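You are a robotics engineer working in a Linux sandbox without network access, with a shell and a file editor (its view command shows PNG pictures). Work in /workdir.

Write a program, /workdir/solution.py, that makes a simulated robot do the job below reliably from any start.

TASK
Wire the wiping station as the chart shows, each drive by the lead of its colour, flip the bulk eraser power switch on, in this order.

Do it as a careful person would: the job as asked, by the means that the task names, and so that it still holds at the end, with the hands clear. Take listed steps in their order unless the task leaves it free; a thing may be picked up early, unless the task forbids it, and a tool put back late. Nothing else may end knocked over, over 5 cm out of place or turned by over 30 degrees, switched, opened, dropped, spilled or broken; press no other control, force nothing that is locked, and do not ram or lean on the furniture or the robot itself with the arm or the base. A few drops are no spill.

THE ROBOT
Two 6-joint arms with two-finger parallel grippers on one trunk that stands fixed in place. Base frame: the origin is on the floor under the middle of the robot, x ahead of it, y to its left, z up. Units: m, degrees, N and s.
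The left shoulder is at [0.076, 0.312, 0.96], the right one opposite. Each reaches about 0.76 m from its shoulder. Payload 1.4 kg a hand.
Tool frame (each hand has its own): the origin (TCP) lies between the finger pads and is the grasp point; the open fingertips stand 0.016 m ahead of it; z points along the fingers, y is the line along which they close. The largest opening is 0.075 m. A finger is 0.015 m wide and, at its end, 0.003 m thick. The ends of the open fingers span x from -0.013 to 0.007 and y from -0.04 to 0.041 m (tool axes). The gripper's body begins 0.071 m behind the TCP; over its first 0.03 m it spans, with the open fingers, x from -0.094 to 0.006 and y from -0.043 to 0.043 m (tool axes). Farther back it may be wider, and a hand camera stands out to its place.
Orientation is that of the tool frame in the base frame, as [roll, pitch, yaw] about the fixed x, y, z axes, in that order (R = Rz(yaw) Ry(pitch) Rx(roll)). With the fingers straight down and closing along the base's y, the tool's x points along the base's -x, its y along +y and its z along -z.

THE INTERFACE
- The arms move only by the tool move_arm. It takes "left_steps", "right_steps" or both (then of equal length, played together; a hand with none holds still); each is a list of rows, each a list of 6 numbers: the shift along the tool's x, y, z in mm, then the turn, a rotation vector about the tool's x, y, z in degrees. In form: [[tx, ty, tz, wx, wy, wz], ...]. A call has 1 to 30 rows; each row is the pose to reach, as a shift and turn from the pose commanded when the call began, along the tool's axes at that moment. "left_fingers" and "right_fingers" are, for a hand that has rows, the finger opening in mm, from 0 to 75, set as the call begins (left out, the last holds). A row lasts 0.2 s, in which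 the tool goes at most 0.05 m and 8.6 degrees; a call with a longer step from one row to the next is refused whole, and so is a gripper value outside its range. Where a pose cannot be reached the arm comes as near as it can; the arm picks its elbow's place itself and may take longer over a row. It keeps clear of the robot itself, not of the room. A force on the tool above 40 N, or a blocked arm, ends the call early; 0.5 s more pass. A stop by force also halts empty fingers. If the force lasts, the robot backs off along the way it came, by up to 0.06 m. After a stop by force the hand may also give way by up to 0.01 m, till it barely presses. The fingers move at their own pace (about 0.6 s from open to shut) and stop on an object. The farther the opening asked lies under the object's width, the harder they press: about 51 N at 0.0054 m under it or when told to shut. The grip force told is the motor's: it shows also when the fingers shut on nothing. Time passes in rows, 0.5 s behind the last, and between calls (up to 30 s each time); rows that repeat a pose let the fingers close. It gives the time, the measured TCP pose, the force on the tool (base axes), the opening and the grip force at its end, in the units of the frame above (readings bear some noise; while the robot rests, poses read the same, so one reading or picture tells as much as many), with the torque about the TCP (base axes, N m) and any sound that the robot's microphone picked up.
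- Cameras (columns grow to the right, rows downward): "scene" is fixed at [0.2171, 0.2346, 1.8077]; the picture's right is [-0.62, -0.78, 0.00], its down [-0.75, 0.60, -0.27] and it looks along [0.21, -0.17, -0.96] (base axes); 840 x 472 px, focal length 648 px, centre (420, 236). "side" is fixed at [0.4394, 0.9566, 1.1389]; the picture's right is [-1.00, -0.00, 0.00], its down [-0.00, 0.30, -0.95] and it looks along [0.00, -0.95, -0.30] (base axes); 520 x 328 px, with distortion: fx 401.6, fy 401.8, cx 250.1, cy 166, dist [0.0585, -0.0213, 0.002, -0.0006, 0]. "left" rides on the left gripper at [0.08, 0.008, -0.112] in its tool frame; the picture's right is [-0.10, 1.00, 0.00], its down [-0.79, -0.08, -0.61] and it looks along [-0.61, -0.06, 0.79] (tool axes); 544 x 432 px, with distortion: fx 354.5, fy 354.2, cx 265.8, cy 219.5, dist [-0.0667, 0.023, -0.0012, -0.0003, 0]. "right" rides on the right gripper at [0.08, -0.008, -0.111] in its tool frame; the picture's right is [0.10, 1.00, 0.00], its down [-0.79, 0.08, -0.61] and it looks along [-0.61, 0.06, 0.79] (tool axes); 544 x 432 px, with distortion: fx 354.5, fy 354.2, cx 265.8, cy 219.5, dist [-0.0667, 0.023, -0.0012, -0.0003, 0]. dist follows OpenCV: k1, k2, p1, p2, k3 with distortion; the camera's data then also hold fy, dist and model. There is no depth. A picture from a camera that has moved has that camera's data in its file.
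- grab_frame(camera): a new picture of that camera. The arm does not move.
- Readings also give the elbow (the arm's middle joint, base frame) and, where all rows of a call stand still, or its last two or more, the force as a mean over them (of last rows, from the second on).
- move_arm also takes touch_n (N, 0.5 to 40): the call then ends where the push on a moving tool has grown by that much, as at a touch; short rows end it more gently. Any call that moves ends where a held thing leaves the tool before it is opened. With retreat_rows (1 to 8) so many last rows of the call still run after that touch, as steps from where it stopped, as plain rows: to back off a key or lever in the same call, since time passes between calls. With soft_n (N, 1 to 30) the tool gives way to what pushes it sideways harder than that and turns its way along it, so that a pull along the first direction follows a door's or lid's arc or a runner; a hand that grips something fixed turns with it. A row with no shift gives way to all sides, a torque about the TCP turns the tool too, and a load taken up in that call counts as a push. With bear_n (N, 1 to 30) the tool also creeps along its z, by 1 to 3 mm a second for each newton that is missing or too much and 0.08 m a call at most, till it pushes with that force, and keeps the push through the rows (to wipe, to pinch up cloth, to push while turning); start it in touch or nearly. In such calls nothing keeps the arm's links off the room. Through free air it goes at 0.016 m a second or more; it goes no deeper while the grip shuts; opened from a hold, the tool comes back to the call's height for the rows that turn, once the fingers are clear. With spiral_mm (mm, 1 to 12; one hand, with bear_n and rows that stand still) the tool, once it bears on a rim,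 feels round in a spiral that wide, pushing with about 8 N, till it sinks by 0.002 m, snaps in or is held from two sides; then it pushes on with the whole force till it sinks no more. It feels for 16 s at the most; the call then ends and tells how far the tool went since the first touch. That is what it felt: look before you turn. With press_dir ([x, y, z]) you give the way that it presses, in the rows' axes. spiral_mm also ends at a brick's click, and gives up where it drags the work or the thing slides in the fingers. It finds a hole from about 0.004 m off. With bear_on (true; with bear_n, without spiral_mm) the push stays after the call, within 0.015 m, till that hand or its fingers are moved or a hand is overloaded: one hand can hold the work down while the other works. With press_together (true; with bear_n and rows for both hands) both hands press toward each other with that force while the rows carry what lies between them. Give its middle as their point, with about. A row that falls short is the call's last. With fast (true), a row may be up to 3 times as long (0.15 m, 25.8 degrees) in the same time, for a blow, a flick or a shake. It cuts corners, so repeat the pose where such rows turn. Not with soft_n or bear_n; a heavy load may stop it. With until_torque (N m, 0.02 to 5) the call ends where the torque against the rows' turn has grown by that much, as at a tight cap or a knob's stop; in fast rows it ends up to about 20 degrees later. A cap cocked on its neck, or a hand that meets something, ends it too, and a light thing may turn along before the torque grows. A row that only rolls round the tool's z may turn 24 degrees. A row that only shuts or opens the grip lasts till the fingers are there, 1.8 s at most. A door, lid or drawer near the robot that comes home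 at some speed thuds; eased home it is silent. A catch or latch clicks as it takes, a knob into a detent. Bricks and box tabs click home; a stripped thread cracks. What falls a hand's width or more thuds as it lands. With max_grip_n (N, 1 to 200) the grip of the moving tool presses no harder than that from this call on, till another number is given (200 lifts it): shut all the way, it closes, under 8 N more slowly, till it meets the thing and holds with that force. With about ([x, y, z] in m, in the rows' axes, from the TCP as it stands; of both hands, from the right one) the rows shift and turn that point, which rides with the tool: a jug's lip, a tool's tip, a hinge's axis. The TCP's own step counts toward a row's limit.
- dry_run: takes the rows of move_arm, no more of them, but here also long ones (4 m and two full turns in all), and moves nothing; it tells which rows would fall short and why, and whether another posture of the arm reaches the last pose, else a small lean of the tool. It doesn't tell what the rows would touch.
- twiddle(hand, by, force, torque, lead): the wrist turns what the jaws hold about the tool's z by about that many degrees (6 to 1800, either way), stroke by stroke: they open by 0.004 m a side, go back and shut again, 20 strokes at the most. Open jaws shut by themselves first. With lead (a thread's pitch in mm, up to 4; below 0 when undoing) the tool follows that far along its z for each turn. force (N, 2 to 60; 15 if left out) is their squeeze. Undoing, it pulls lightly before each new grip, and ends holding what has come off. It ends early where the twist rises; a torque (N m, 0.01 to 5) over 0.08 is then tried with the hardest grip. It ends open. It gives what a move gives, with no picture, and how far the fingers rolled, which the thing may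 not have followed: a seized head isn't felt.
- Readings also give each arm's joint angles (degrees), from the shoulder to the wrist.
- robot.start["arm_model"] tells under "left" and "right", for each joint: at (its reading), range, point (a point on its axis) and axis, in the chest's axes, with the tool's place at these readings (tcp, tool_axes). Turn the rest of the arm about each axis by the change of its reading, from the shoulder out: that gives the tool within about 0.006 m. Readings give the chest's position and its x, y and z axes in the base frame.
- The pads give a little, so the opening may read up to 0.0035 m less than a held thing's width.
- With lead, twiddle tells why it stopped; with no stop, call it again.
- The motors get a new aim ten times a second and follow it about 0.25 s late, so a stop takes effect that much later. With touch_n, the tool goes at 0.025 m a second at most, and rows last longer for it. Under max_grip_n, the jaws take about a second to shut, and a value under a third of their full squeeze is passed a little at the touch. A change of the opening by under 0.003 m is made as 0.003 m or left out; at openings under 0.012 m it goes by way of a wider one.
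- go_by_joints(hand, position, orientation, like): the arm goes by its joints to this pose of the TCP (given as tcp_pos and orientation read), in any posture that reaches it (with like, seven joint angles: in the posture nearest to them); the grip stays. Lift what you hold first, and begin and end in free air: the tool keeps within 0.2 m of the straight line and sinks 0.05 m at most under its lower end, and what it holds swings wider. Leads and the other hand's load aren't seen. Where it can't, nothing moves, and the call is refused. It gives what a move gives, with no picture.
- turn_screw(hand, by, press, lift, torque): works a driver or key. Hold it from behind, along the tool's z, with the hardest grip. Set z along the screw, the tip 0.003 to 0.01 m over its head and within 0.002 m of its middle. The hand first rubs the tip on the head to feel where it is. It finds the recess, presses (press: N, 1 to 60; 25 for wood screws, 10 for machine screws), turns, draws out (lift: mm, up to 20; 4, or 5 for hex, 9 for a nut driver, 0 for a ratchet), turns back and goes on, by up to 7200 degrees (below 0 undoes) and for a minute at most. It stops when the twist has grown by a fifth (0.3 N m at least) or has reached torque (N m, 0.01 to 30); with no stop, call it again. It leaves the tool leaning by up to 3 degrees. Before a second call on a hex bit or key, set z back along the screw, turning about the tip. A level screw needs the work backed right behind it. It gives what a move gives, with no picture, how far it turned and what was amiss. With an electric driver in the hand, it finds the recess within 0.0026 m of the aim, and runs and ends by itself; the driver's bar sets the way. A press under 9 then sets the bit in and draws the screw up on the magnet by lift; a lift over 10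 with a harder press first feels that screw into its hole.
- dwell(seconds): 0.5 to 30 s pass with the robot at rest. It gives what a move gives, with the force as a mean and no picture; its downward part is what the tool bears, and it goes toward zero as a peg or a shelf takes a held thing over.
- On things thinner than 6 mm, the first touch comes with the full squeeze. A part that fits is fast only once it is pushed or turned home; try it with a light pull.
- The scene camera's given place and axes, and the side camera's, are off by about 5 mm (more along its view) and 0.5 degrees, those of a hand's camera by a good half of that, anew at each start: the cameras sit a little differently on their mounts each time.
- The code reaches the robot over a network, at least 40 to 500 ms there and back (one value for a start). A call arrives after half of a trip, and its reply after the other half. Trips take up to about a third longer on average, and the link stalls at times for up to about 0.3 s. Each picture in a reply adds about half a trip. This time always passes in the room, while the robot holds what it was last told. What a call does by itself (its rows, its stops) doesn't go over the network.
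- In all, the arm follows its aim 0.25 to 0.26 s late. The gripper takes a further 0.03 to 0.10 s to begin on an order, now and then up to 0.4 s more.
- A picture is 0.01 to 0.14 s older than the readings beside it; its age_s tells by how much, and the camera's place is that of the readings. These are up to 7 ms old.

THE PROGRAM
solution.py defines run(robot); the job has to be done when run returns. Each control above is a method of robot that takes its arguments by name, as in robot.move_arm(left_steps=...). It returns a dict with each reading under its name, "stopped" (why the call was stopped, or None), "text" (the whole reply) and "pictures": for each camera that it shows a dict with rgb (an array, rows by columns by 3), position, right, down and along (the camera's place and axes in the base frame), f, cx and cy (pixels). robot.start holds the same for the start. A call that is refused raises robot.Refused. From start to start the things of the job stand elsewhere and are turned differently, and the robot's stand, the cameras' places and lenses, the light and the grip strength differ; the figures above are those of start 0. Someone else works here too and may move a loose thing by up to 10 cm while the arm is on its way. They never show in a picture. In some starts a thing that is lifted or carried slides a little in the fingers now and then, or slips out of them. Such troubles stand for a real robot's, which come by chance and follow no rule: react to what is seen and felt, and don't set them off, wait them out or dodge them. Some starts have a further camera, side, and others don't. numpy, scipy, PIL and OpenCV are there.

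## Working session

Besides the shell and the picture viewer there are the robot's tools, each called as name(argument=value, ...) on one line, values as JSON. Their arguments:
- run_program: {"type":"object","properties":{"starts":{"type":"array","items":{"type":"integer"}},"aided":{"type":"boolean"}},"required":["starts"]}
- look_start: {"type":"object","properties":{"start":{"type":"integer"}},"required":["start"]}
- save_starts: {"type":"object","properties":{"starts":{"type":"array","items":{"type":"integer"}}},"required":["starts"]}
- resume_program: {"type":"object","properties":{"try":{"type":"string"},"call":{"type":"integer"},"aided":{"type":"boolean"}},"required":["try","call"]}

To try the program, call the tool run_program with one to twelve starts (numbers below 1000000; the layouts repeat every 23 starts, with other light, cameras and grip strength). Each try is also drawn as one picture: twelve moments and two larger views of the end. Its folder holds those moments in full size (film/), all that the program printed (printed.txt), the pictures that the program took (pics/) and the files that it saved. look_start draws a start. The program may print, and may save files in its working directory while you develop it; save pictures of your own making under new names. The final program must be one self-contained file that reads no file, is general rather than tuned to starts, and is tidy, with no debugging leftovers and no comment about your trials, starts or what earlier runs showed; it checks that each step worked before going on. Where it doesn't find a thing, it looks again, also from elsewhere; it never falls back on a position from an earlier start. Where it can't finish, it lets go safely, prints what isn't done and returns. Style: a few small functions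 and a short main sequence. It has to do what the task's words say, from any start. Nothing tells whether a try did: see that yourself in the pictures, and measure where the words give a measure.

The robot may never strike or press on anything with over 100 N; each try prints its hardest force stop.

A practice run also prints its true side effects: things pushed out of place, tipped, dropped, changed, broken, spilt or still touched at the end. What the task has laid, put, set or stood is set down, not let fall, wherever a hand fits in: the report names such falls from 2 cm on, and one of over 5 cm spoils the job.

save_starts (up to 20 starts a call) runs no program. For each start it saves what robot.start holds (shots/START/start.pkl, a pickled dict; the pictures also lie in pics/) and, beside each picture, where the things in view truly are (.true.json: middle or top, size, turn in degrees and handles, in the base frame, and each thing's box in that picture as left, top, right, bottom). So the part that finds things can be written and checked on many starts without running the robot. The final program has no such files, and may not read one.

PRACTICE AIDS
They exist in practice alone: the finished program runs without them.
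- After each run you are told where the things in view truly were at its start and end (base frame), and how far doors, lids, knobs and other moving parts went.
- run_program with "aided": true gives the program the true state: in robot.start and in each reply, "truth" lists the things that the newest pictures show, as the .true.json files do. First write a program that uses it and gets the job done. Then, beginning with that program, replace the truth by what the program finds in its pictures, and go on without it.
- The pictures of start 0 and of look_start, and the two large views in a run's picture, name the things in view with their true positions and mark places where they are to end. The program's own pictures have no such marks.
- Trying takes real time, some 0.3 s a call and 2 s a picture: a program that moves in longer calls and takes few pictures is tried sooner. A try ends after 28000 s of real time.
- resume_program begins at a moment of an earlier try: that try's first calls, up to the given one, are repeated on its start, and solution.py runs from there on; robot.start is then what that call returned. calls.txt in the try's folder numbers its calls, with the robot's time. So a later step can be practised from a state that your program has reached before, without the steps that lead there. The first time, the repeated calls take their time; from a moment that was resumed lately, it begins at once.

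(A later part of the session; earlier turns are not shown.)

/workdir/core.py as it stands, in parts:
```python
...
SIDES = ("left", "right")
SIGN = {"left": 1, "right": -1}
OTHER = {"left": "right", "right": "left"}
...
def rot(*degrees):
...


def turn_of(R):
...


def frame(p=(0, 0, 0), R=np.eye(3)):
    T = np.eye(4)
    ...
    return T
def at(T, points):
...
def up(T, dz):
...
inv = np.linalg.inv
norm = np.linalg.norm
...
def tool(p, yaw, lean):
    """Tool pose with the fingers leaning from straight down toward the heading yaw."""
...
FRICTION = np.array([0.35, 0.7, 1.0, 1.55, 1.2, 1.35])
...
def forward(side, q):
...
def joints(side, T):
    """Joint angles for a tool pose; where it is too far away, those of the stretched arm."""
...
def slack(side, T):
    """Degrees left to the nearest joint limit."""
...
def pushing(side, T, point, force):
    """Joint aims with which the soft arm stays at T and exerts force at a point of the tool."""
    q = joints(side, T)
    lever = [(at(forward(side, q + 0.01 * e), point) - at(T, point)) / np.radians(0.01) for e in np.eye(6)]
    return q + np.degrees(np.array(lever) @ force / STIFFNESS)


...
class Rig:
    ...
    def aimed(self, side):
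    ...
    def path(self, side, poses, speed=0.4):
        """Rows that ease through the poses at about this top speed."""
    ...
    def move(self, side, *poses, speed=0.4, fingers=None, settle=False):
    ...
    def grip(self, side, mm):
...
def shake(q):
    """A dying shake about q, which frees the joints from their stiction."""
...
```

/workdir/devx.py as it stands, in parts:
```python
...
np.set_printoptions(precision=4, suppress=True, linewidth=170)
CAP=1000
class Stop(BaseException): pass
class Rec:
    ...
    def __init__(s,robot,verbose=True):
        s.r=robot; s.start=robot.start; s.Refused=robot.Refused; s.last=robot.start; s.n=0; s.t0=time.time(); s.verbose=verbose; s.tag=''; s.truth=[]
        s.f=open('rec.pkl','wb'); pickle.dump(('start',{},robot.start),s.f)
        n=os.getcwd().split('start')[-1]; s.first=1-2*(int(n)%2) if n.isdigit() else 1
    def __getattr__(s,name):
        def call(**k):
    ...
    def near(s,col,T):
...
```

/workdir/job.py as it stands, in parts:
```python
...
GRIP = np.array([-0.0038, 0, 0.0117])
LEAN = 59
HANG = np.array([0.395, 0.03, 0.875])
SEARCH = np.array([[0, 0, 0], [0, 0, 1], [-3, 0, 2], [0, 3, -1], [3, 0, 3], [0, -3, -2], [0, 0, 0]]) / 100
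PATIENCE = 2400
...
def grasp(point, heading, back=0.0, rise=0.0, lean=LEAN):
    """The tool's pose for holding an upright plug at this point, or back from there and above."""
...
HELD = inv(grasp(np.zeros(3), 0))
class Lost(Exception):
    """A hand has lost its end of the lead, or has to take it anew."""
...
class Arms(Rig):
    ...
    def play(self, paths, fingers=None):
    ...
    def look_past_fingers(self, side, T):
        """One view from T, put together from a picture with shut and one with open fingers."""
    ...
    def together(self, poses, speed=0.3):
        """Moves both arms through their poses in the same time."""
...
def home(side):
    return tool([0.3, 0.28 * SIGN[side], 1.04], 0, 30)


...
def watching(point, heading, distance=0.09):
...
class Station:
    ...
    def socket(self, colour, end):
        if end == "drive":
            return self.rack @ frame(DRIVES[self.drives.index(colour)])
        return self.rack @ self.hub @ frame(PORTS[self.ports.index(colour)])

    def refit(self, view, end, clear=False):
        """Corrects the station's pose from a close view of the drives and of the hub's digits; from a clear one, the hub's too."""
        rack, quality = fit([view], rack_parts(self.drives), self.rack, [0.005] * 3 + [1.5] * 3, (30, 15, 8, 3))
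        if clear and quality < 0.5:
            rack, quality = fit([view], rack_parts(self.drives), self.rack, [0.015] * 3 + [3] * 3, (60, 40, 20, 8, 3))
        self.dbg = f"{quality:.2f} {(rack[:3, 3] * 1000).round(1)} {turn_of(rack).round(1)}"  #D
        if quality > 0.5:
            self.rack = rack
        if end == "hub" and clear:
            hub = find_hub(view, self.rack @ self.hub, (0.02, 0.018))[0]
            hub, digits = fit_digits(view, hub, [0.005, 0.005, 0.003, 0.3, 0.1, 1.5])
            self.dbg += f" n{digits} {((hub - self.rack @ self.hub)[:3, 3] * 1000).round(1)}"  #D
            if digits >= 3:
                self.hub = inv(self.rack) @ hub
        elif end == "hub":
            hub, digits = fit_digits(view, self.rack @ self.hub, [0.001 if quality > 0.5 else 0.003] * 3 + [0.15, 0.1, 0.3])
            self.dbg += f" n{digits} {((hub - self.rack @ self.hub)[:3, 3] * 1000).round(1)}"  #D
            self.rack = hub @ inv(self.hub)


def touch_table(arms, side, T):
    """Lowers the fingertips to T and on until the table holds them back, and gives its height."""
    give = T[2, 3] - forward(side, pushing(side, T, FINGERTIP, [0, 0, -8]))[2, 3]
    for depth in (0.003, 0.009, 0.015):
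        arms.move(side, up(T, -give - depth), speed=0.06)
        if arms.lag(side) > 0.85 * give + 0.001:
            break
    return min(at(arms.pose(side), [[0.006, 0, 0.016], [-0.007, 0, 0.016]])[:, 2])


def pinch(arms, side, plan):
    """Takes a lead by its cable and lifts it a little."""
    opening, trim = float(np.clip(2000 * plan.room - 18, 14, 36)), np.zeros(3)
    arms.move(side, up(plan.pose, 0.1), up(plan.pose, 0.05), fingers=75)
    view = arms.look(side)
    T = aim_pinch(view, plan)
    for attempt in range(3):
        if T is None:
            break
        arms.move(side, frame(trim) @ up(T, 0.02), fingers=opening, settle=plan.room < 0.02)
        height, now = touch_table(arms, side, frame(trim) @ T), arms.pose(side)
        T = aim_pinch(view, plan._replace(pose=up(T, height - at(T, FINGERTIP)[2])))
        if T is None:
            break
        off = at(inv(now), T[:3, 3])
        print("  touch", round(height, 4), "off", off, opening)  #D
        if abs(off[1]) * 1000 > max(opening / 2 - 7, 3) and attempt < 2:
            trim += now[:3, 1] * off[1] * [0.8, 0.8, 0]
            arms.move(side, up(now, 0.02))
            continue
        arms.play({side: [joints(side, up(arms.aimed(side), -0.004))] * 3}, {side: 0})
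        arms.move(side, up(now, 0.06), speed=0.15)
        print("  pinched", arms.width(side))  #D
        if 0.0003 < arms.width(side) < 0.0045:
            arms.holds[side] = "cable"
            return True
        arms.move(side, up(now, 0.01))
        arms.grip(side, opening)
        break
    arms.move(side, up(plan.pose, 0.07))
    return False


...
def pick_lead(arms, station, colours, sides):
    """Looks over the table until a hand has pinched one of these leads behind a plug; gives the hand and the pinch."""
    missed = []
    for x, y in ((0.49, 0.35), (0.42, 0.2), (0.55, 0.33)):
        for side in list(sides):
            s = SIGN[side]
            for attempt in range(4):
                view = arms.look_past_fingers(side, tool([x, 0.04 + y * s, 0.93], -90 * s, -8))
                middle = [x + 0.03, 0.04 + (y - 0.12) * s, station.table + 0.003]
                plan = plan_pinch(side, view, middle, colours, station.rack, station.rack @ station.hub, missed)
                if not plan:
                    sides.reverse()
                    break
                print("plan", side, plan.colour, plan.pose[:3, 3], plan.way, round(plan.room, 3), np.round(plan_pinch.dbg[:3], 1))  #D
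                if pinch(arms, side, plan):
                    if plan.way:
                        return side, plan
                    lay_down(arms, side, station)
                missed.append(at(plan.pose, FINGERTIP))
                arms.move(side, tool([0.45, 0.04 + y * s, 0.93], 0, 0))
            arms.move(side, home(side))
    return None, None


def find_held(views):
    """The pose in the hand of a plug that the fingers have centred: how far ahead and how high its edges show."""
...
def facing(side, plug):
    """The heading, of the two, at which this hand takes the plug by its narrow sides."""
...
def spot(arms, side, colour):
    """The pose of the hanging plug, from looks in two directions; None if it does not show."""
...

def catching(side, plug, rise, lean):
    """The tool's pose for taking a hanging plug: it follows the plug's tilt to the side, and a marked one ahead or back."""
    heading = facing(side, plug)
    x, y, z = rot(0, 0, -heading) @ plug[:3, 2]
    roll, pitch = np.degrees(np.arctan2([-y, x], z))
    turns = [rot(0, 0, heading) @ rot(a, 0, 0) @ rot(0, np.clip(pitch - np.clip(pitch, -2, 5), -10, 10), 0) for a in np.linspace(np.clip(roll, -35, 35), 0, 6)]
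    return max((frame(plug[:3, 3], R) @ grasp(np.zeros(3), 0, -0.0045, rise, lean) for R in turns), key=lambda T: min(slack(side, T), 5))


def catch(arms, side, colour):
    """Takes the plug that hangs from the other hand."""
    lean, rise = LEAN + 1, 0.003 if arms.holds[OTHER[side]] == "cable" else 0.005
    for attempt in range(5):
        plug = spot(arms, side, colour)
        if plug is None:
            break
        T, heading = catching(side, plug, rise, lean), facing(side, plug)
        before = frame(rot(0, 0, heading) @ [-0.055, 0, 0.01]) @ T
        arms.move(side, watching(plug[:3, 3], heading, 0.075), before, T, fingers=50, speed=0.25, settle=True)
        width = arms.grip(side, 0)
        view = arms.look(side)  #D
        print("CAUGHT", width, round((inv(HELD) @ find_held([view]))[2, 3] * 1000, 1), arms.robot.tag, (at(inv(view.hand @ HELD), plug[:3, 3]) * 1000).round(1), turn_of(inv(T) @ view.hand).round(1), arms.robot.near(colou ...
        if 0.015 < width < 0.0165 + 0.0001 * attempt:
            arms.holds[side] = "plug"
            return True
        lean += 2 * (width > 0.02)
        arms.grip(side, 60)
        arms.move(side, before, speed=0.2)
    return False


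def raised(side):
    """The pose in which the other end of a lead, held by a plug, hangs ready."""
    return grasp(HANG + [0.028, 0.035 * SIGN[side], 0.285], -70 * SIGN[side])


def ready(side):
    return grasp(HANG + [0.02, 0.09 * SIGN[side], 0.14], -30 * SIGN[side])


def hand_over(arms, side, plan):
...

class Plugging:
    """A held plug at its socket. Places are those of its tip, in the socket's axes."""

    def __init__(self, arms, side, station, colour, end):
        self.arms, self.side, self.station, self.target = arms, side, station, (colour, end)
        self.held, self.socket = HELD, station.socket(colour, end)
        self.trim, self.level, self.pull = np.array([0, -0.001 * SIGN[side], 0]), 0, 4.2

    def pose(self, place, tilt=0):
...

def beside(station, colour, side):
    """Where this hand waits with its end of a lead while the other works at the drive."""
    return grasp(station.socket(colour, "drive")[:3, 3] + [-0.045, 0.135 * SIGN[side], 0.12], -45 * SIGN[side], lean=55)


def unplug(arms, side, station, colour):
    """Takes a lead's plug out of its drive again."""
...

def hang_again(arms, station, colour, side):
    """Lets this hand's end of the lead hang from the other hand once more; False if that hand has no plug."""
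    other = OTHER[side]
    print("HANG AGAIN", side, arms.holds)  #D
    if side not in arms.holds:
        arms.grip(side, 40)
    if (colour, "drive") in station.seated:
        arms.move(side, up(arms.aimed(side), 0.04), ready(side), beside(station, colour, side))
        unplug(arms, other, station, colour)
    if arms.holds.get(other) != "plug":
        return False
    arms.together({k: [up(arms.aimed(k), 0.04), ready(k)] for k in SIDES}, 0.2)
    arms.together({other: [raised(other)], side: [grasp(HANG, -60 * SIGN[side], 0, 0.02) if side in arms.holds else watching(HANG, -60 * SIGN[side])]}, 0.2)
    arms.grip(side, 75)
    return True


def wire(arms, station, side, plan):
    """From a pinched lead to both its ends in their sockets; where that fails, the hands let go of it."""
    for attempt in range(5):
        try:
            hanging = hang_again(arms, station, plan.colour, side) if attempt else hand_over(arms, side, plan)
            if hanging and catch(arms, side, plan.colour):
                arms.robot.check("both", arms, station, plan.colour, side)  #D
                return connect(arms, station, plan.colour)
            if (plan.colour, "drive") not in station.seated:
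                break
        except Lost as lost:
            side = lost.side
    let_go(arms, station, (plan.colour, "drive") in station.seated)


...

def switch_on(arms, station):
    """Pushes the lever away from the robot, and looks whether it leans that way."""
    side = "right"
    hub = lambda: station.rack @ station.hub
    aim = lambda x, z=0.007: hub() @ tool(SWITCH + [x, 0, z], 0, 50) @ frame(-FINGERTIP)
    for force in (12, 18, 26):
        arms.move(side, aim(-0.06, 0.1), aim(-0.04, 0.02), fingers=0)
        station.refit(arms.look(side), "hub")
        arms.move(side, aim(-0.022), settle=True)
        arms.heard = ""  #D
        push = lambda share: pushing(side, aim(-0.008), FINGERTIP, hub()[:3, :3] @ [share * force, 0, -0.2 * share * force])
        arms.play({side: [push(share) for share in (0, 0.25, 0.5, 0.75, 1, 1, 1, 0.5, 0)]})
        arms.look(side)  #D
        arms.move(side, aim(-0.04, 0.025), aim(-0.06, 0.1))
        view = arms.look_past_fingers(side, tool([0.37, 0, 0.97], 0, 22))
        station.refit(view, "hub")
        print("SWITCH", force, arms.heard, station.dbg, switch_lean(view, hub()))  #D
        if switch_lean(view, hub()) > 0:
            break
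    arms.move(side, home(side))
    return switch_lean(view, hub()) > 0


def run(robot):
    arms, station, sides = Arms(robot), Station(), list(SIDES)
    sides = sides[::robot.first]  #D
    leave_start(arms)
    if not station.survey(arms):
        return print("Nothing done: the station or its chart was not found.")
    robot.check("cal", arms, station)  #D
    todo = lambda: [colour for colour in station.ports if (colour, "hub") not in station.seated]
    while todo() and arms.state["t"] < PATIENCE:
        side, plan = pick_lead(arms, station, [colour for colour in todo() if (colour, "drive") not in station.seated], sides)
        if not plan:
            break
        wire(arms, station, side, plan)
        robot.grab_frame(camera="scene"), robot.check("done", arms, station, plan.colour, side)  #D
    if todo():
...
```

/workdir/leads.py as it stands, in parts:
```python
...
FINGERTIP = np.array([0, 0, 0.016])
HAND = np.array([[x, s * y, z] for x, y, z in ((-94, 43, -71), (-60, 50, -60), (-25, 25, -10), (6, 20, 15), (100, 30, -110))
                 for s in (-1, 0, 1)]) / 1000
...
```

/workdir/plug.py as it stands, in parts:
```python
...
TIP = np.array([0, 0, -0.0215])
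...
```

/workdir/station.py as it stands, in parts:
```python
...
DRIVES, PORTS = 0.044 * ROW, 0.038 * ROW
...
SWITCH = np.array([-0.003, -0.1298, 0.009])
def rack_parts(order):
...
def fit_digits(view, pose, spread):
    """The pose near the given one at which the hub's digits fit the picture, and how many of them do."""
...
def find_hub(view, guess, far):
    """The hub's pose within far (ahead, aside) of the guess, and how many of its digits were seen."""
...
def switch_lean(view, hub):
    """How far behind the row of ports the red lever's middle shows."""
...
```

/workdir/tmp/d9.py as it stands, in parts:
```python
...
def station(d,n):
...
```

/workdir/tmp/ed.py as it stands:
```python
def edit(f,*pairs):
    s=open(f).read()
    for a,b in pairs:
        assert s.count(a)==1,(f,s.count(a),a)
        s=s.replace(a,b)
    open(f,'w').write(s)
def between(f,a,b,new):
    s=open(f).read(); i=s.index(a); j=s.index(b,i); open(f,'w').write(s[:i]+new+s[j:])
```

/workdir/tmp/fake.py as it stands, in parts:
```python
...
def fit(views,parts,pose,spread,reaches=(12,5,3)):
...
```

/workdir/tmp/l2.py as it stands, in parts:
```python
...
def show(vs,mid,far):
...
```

View /workdir/tmp/a.png

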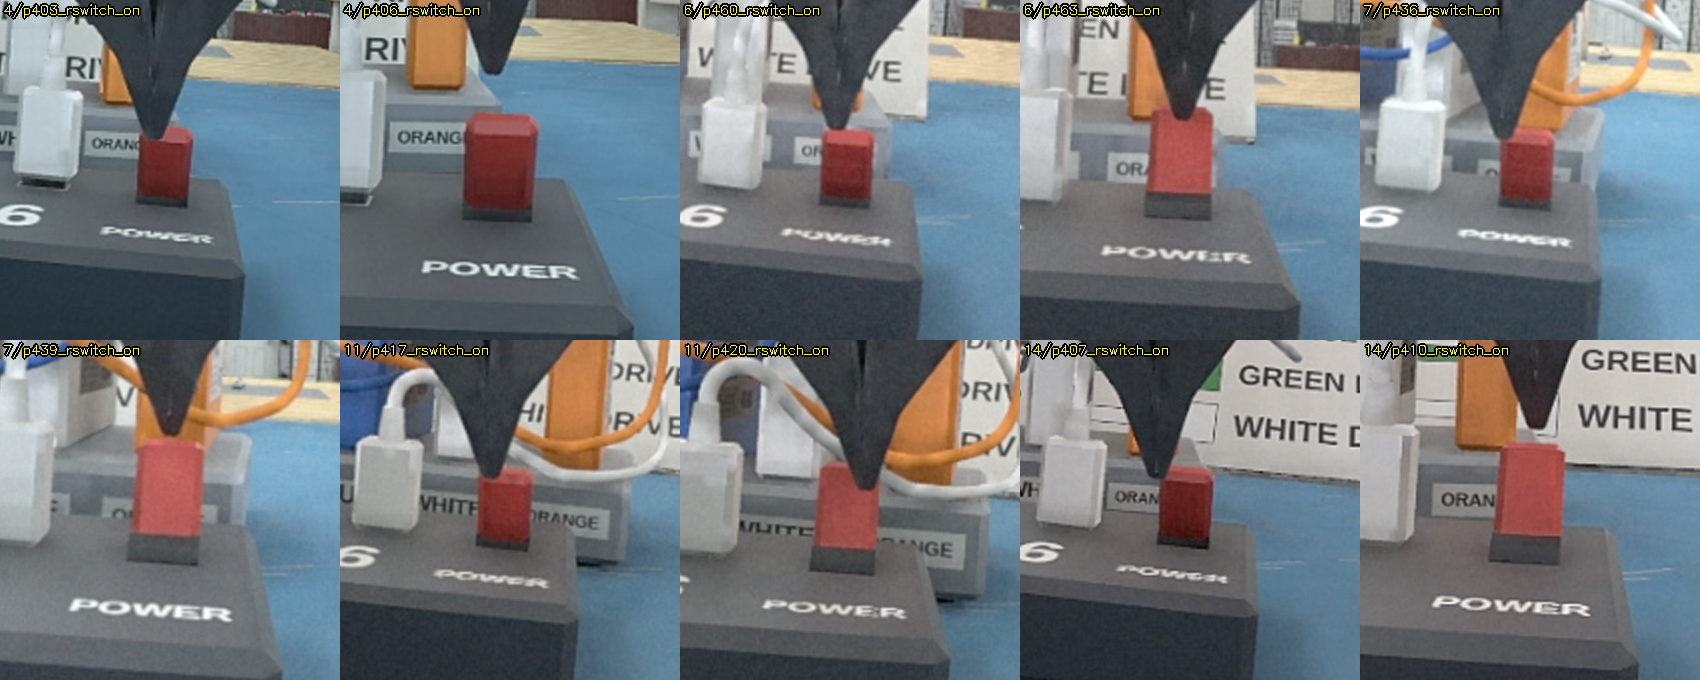

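```bash
cd /workdir && python3 - <<'E'
import sys; sys.path.insert(0,'tmp')
from ed import *
edit('core.py',('''    lever = [(at(forward(side, q + 0.01 * e), point) - at(T, point)) / np.radians(0.01) for e in np.eye(6)]
''','''    lever = [(at(forward(side, q + 0.01 * e), point) - at(forward(side, q), point)) / np.radians(0.01) for e in np.eye(6)]
'''))
edit('job.py',
('return tool([0.3, 0.28 * SIGN[side], 1.04], 0, 30)','return tool([0.3, 0.35 * SIGN[side], 1.04], 0, 30)'),
('''LEAN = 59
''','''LEAN = 59
SNUG = np.array([-0.002, 0, -0.0023])
'''),
('''        return self.rack @ self.hub @ frame(PORTS[self.ports.index(colour)])
''','''        return self.rack @ self.hub @ frame(PORTS[self.ports.index(colour)] if end == "hub" else SWITCH * [0, 1, 0])
'''),
)
between('job.py','    def refit(self','def touch_table','''    def refit(self, view, end, clear=False):
        """Corrects the station's pose from a close view of the drives and of the hub's digits; False if it does not show."""
        level = frame(self.rack[:3, 3], rot(0, 0, turn_of(self.rack)[2]))
        rack, quality = fit([view], rack_parts(self.drives), level, [0.005] * 3 + [0.7, 0.7, 1.5], (30, 15, 8, 3))
        if clear and quality < 0.5:
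            rack, quality = fit([view], rack_parts(self.drives), level, [0.015] * 3 + [1, 1, 3], (60, 40, 20, 8, 3))
        self.dbg = f"{quality:.2f} {(rack[:3, 3] * 1000).round(1)} {turn_of(rack).round(1)}"  #D
        if quality > 0.5:
            self.rack = rack
        if end == "drive":
            return quality > 0.4
        if clear:
            hub = find_hub(view, self.rack @ self.hub, (0.02, 0.018))[0]
            hub, digits = fit_digits(view, hub, [0.005, 0.005, 0.003, 0.3, 0.1, 1.5])
            change = inv(self.rack @ self.hub) @ hub
            self.dbg += f" n{digits} {(change[:3, 3] * 1000).round(1)}"  #D
            if digits >= 3 and abs(change[2, 3]) < 0.0025:
                self.hub = self.hub @ frame(change[:3, 3] * [1, 1, 0], rot(0, 0, turn_of(change)[2]))
        else:
            hub, digits = fit_digits(view, self.rack @ self.hub, [0.001 if quality > 0.5 else 0.003] * 3 + [0.15, 0.1, 0.3])
            self.dbg += f" n{digits} {((hub - self.rack @ self.hub)[:3, 3] * 1000).round(1)}"  #D
            self.rack = hub @ inv(self.hub)
        return quality > 0.4 or digits >= 3

    def clear_of_leads(self, side, T):
        """T, shifted outward to where the camera can rise and sink without hooking a wired lead."""
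        gap = SIGN[side] * (at(T, HAND[-2])[1] - self.rack[1, 3])
        return frame([0, SIGN[side] * np.clip(0.24 - gap, 0, 0.08), 0]) @ T


''')
edit('job.py',
('''def pinch(arms, side, plan):''','''def pinch(arms, side, station, plan):'''),
('''    arms.move(side, up(plan.pose, 0.1), up(plan.pose, 0.05), fingers=75)
''','''    outside = station.clear_of_leads(side, up(plan.pose, 0.05))
    arms.move(side, up(outside, 0.06), outside, up(plan.pose, 0.05), fingers=75)
'''),
('''        arms.move(side, up(now, 0.06), speed=0.15)
''','''        arms.move(side, up(now, 0.055), speed=0.15)
'''),
('''            arms.holds[side] = "cable"
            return True
''','''            arms.holds[side] = "cable"
            arms.move(side, outside, up(outside, 0.06), speed=0.2)
            return True
'''),
('''    arms.move(side, up(plan.pose, 0.07))
    return False
''','''    arms.move(side, up(plan.pose, 0.05), outside, up(outside, 0.06))
    return False
'''),
('if pinch(arms, side, plan):','if pinch(arms, side, station, plan):'),
('''            arms.holds[side] = "cable"
            arms.move(side, outside, up(outside, 0.06), speed=0.2)
''','''            arms.move(side, outside, up(outside, 0.06), speed=0.2)
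            arms.holds[side] = "cable"
'''),
)
between('job.py','def catching(','def raised(','''def catching(side, plug, rise, lean):
    """The tool's pose for taking a hanging plug: it follows the plug's tilt as far as the arm and the cable let it."""
    heading = facing(side, plug)
    x, y, z = rot(0, 0, -heading) @ plug[:3, 2]
    roll, pitch = np.degrees(np.arctan2([-y, x], z))
    pitch = np.interp(pitch, (-20, -3, 0, 4, 8, 15), (-19, -1, 0, 4, 4, 10))
    turns = [rot(0, 0, heading) @ rot(a, 0, 0) @ rot(0, pitch, 0) for a in np.linspace(np.clip(roll, -35, 35), 0, 6)]
    return max((frame(plug[:3, 3], R) @ grasp(np.zeros(3), 0, -0.0035, rise, lean) for R in turns), key=lambda T: min(slack(side, T), 5))


def close_on(arms, side, T, widest):
    """Shuts the fingers on the plug, anew until it sits snugly; False if they do not have it by its narrow sides."""
    for attempt in range(4):
        width = arms.grip(side, 0)
        view = arms.look(side)
        off = (inv(HELD) @ find_held([view]))[:3, 3] - SNUG
        print("CAUGHT", width, (off * 1000).round(1), arms.robot.tag, turn_of(inv(T) @ view.hand).round(1), arms.robot.near(arms.colour, view.hand @ HELD))  #D
        if not 0.0145 < width < widest:
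            break
        if width > 0.0153 and norm(off / [0.005, 1, 0.003], np.inf) < 1 + 0.15 * attempt:
            return True
        arms.grip(side, 50)
        T = T @ HELD @ frame(0.9 * off) @ inv(HELD)
        arms.move(side, T, settle=True)
    return False


def catch(arms, side, colour):
    """Takes the plug that hangs from the other hand."""
    lean, rise = LEAN + 1, 0.0025 if arms.holds[OTHER[side]] == "cable" else 0.005
    arms.colour = colour  #D
    for attempt in range(5):
        plug = spot(arms, side, colour)
        if plug is None:
            break
        T, heading = catching(side, plug, rise, lean), facing(side, plug)
        before = frame(rot(0, 0, heading) @ [-0.055, 0, 0.01]) @ T
        arms.move(side, watching(plug[:3, 3], heading, 0.075), before, T, fingers=50, speed=0.25, settle=True)
        if close_on(arms, side, T, 0.0165 + 0.0001 * attempt):
            arms.holds[side] = "plug"
            return True
        lean += 2 * (0.02 < arms.width(side) < 0.04)
        arms.grip(side, 60)
        arms.move(side, before, speed=0.2)
    return False


''')
between('job.py','class Plugging:','def beside(','''class Reaching:
    """A hand at a socket or the switch. Places are those of the tip of what it holds, in the target's axes."""

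    def __init__(self, arms, side, station, colour, end, held=HELD):
        self.arms, self.side, self.station, self.target = arms, side, station, (colour, end)
        self.held, self.socket = held, station.socket(colour, end)
        self.trim, self.level, self.pull, self.drift = np.array([0, -0.001 * SIGN[side], 0]), 0, 4.2, 0

    def pose(self, place, tilt=0):
        return self.socket @ frame(place, rot(0, tilt, 0)) @ frame(-TIP) @ inv(self.held)

    def place(self):
        return at(inv(self.socket) @ self.arms.pose(self.side) @ self.held, TIP)

    def row(self, place, force, going=(0, 0, 0), tilt=0):
        """Joint aims for exerting a force at a place, with what the joints' friction takes when the tip is on its way."""
        T = self.pose(place, tilt)
        way = joints(self.side, self.pose(place + 0.001 * np.array(going), tilt)) - joints(self.side, T)
        return pushing(self.side, T, at(self.held, TIP), self.socket[:3, :3] @ force) + FRICTION * np.tanh(way / 0.03)

    def look(self, clear=False):
        view = self.arms.look(self.side)
        self.sighted = self.station.refit(view, self.target[1], clear)
        self.seen = inv(self.station.socket(*self.target)) @ view.hand
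        print("  ", *self.target, self.arms.robot.tag, "q", self.station.dbg, "miss", (self.miss() * 1000).round(1), turn_of(self.seen @ self.held).round(1), self.arms.heard, self.arms.robot.near(str(self.target[0]), view.hand @ self.held))  #D
        return view

    def miss(self):
        return at(self.seen @ self.held, TIP) - [0, 0, self.level]

    def approach(self, *places):
        """Looks at the target from these places, and gives the views."""
        views = []
        for place in places:
            self.arms.move(self.side, self.pose(place), speed=0.25)
            views.append(self.look(clear=True))
            self.socket = self.station.socket(*self.target)
        return views


class Plugging(Reaching):
    """A held plug at its socket."""

    def entered(self):
        x, y, z = self.miss()
        return abs(x) < 0.007 and abs(y) < 0.003 and -0.012 < z < -0.0013

    def land(self, place, first):
        """Sets the tip down. The first time tells how high the surface shows."""
        self.landed = place + self.trim
        hover = self.arms.path(self.side, [self.pose(self.landed + [0, 0, 0.006])], 0.15)
        self.arms.play({self.side: hover + shake(hover[-1]) + [self.row(self.landed, [0, 0, -f], (0, 0, -1)) for f in (0, 2, 4, 4)]})
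        self.look()
        x, y, z = self.miss()
        if first and (abs(z) < 0.0013 or x > 0.005 and abs(z) < 0.0025):
            self.level = z
        self.trim = np.clip(self.trim + (place - self.miss()) * [1, 1, 0] * (0.9 if first else 0.6), -0.012, 0.012)

    def draw_back(self):
        """Drags the tip over the socket's mouth and presses; the next drag allows for how this one fell short or strayed."""
        x, y, z = self.miss()
        ways = np.r_[np.arange(0, x + 0.009, 0.0015), x + 0.009]
        rows = [self.row(self.landed - [way, 0, 0], [-self.pull, 0, -4], (-1, 0, 0)) for way in ways]
        presses = ((0.007, 7), (0.002, 10), (0, 10), (0, 10), (0, 4))
        self.arms.play({self.side: rows + [self.row(self.landed - [x + way, 0, 0], [0, 0, -f], (0, 0, -1)) for way, f in presses]})
        self.look()
        self.pull = min(self.pull + 0.7 * (self.miss()[0] > -0.003), 7)
        self.drift = np.clip(0.65 * (self.miss()[1] - y), -0.002, 0.002)

    def enter(self, aside):
        """Measures how the plug sits in the fingers, sets it down behind the socket and draws it back until it drops in."""
        self.held, self.level = find_held(self.approach((-0.04, 0, 0.035), (0.006, 0, 0.016))), 0
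        print("   held", ((inv(HELD) @ self.held)[:3, 3] * 1000).round(1), self.arms.width(self.side))  #D
        for attempt, behind in enumerate((0.008, 0.006, 0.006, 0.008, 0.006, 0.007)):
            if not self.sighted:
                break
            self.land(np.array([behind, aside - self.drift, 0]), attempt == 0)
            x, y, z = self.miss()
            if not self.entered() and 0.002 < x < 0.014 and abs(y - aside + self.drift) < 0.0012 and z > -0.003:
                self.draw_back()
            if self.entered():
                return True
        return False

    def seat(self):
        """Pushes the entered plug home, rocking it more and more, until it snaps in."""
        for force, rock in ((18, -4), (21, -8), (22, 8), (24, -10), (24, 10), (27, -7), (28, 7)):
            if "snap" in self.arms.heard or not self.entered():
                break
            place = self.place() - [0, 0, 0.002]
            steps = ((0.5, 0), (1, 0), (1, 0.4), (1, 0.7), (1, 1), (1, 1), (1, -0.2), (1, -0.5), (0.5, 0), (0, 0), (0, 0))
            self.arms.play({self.side: [self.row(place, [0, 0, -share * force], tilt=tilt * rock) for share, tilt in steps]})
            print("SEAT", force, self.arms.heard)  #D
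            if "snap" not in self.arms.heard:
                self.look()
        return "snap" in self.arms.heard

    def pull_out(self, *forces):
        """Draws the plug out of the socket; False if it is fast."""
        for force in forces:
            place = self.place()
            steps = ((0, 0.5), (0, 1), (0, 1), (0, 1), (0.01, 0.5), (0.025, 0))
            self.arms.play({self.side: [self.row(place + [0, 0, z], [0, 0, share * force]) for z, share in steps]})
            print("PULL", force, self.place() - place, self.arms.heard)  #D
            if self.place()[2] > place[2] + 0.012:
                return True
        self.arms.move(self.side, self.pose(place))
        return False

    def leave(self):
        self.arms.play({self.side: [joints(self.side, self.arms.pose(self.side))]}, {self.side: 32})
        self.arms.move(self.side, self.pose((-0.035, 0, 0.002)), self.pose((-0.08, 0, 0.035)), home(self.side), speed=0.3)


def plug_in(arms, side, station, colour, end):
    """Puts the held plug into its socket and lets go of it."""
    plug, arms.heard = Plugging(arms, side, station, colour, end), ""
    if (end, arms.robot.force_hang.get(end, 0)) == (end, 1):  #D
        arms.robot.force_hang[end] = 0; plug.approach((-0.04, 0, 0.035), (0.006, 0, 0.016)); raise Lost(side)  #D
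    for aside in (0, 0.0007, -0.0007):
        if plug.enter(aside) and plug.seat() or not plug.pull_out(7, 11) and plug.entered():
            station.seated.add((colour, end))
            return plug.leave()
    raise Lost(side)


''')
between('job.py','def hang_again(','def wire(','''def hang_again(arms, station, colour, side):
    """Lets this hand's end of the lead hang from the other hand once more, pulled straight; False if that hand has no plug."""
    other = OTHER[side]
    print("HANG AGAIN", side, arms.holds)  #D
    if side not in arms.holds:
        arms.grip(side, 40)
    if (colour, "drive") in station.seated:
        arms.move(side, up(arms.aimed(side), 0.04), ready(side), beside(station, colour, side))
        unplug(arms, other, station, colour)
    if arms.holds.get(other) != "plug":
        return False
    arms.together({k: [up(arms.aimed(k), 0.04), ready(k)] for k in SIDES}, 0.2)
    low = grasp(HANG, -60 * SIGN[side], 0, 0.02) if side in arms.holds else watching(HANG, -60 * SIGN[side])
    arms.together({other: [raised(other)], side: [low]}, 0.2)
    if side in arms.holds:
        arms.look(side)  #D
        arms.play({side: [pushing(side, up(low, -0.03 * share), GRIP, [0, 0, -6 * share]) for share in (0.3, 0.6, 0.8, 1, 1, 1, 1)]})
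        arms.look(side)  #D
        arms.move(side, up(low, -0.005), speed=0.1)
        arms.look(side)  #D
    arms.grip(side, 75)
    return True


''')
between('job.py','def switch_on(','def run(','''def switch_on(arms, station):
    """Pushes the lever away from the robot with the shut fingers, and looks whether it leans that way."""
    side, start = "right", np.array([-0.026, 0, 0.013])
    for force in (9, 14, 20, 26):
        tips = Reaching(arms, side, station, None, "switch", inv(tool(TIP, 0, 50) @ frame(-FINGERTIP)))
        arms.move(side, tips.pose((-0.06, 0, 0.11)), fingers=0)
        tips.approach((-0.045, 0, 0.03))
        arms.move(side, tips.pose(start), settle=True)
        tips.look()
        aim = start + np.clip(start - tips.miss(), -0.006, 0.006)
        arms.move(side, tips.pose(aim), settle=True)
        arms.heard = ""; tips.look()  #D
        steps = [(way, 0) for way in np.linspace(0, 0.021, 8)] + [(0.021, share * force) for share in (0, 0.3, 0.6, 1, 1, 1, 0.5, 0)]
        arms.play({side: [tips.row(aim + [way, 0, 0], [f, 0, -0.3 * f], (1, 0, 0)) for way, f in steps]})
        tips.look()  #D
        arms.move(side, tips.pose((-0.04, 0, 0.035)), tips.pose((-0.06, 0, 0.11)))
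        view = arms.look_past_fingers(side, tool([0.37, 0, 0.97], 0, 22))
        station.refit(view, "hub", True)
        on = switch_lean(view, station.rack @ station.hub) > 0
        print("SWITCH", force, arms.heard, station.dbg, switch_lean(view, station.rack @ station.hub))  #D
        if on:
            break
    arms.move(side, home(side))
    return on


''')
edit('devx.py',("s.tag=''; s.truth=[]","s.tag=''; s.truth=[]; s.force_hang={}"),
("s.first=1-2*(int(n)%2) if n.isdigit() else 1","s.first=1-2*(int(n)%2) if n.isdigit() else 1\n        if n.isdigit(): s.force_hang=dict(FORCE.get(int(n),{}))"),
("CAP=1000","CAP=1000; FORCE={}"))
E
cat tmp/fake.py
```

```text
"""kinematic dry run of solution.py with canned pictures and stubbed close-up vision: fake.py src slip_rate seed"""
import sys,os,pickle,glob,traceback; sys.path.insert(0,'/workdir'); os.environ['FAKE']='1'
import solution as M
from solution import *
SRC=sys.argv[1] if len(sys.argv)>1 else '4'; RATE=float(sys.argv[2]) if len(sys.argv)>2 else 0; dice=np.random.default_rng(int(sys.argv[3]) if len(sys.argv)>3 else 1)
class Fake:
    class Refused(Exception): pass
    def __init__(s):
        s.start=pickle.load(open(f'/workdir/runs/019_start{SRC}/rec.pkl','rb'))[2]; s.t=0; s.w={k:.075 for k in SIDES}; s.heard=None; s.k=0; s.calls=s.pics=0
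        s.T={k:frame(s.start[k+'_tcp_pos'],Rotation.from_euler('xyz',s.start[k+'_orientation'],degrees=True).as_matrix()) for k in SIDES}
        s.mount={k:inv(s.T[k])@M.placed(s.start['pictures'][k]) for k in SIDES}
    def read(s):
        r=dict(t=round(s.t,1),stopped=None,text='',heard=s.heard); s.heard=None; s.calls+=1
        for k in SIDES:
            T=s.T[k].copy(); T[2,3]+=max(.74-at(T,[0,0,.016])[2],0)
            r.update({k+'_tcp_pos':T[:3,3].round(4).tolist(),k+'_orientation':Rotation.from_matrix(T[:3,:3]).as_euler('xyz',degrees=True).tolist(),k+'_grip_width':s.w[k],k+'_ft_force':[0,0,0]})
        return r
    def go_by_joints(s,**k): s.t+=.7; return s.read()
    def dwell(s,seconds): s.t+=seconds; return s.read()
    def move_arm(s,fast=True,**kw):
        where=' < '.join(f.name+':'+str(f.lineno) for f in traceback.extract_stack()[::-1] if f.name not in('move_arm','call','play','move','grip','together','<module>'))[:70]
        for k in SIDES:
            if k+'_steps' in kw:
                rows=np.array(kw[k+'_steps']); assert 1<=len(rows)<=30 and np.isfinite(rows).all(),where
                P=[s.T[k]]+[s.T[k]@frame(r[:3]/1000,rot(r[3:])) for r in rows]
                big=max(norm(turn_of(inv(a)@b)) for a,b in zip(P,P[1:]))
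                assert all(norm(a[:3,3]-b[:3,3])<.15 for a,b in zip(P,P[1:])) and big<25.8,where
                if big>22: print('BIG TURN',k,round(big,1),where)
                m=min(slack(k,T) for T in P)
                if m<5: print('LOW SLACK',k,round(m,1),where)
                s.T[k]=P[-1]
                if 'seat' in where and dice.random()>8*RATE: s.heard='snap'
            if k+'_fingers' in kw: s.w[k]=kw[k+'_fingers']/1000 or (.002 if s.T[k][2,3]<.77 and 'pinch' in where else .016 if where.startswith(('catch','unplug','grip_higher')) and dice.random()>8*RATE else 0)
            if s.w[k] in(.016,.002) and dice.random()<RATE: s.w[k]=0
        s.t+=.6+.2*len(rows); return s.read()
    def grab_frame(s,camera):
        s.pics+=1; s.t+=.3
        if camera=='scene': return dict(pictures={})
        f=[f.name for f in traceback.extract_stack()]; tag='survey' if 'survey' in f or 'switch_on' in f else 'over'
        if tag=='survey' and s.T[camera][2,3]>1.03: tag='chart'
        d=SRC if tag!='over' else {'left':'4','right':'5'}[camera]
        g=sorted(glob.glob(f'/workdir/runs/019_start{d}/p*_{camera[0]}{tag}{"A" if s.w[camera]<.03 else "B"}.pkl')) or glob.glob(f'/workdir/runs/019_start4/p*_{camera[0]}{tag}B.pkl')
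        p=dict(pickle.load(open(g[0],'rb'))['pictures'][camera])
        if not('look_past_fingers' in f):
            C=s.T[camera]@s.mount[camera]; p.update(position=C[:3,3],right=C[:3,0],down=C[:3,1],along=C[:3,2])
        return dict(pictures={camera:p})
def find_plug(view,colour,guess,far,tilt):
    if far>.03 and np.allclose(guess[:3,:3],np.eye(3)): return frame(guess[:3,3]+dice.normal(0,.01,3),rot(dice.normal(0,12,3)*[1,1,0])@rot(0,0,dice.uniform(0,180))),2*(dice.random()>10*RATE)
    return guess.copy(),2
find_plug.dbg=(1,1); M.find_plug=find_plug; M.cross_plug=lambda v,p,c:(p[-1].copy(),0.001); M.find_held=lambda v:M.HELD@frame([0,0,.001]); M.aim_pinch=lambda v,p:p.pose
_fit=M.fit; LAST=[]
def fit(views,parts,pose,spread,reaches=(12,5,3)):
    if reaches[0]==60: LAST.append(pose); return pose,1
    return _fit(views,parts,pose,spread,reaches)
M.fit=fit; M.calibrate=lambda s:({k:np.zeros(6) for k in SIDES},LAST[-1],1)
M.Station.refit=lambda *a:None; M.Station.dbg=0
M.Plugging.miss=lambda p:np.array([.004,0,-.0045 if getattr(p,'dragged',0) else 0]); _db=M.Plugging.draw_back
def db(p): _db(p); p.dragged=1
M.Plugging.draw_back=db
if os.path.exists('/workdir/tmp/fake_extra.py'): exec(open('/workdir/tmp/fake_extra.py').read())
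os.makedirs('/tmp/fake_start'+SRC,exist_ok=True); os.chdir('/tmp/fake_start'+SRC)
f=Fake(); M.run(f); print('t',f.t,'calls',f.calls,'pics',f.pics)
os.system('rm -rf /tmp/fake_start'+SRC)
```

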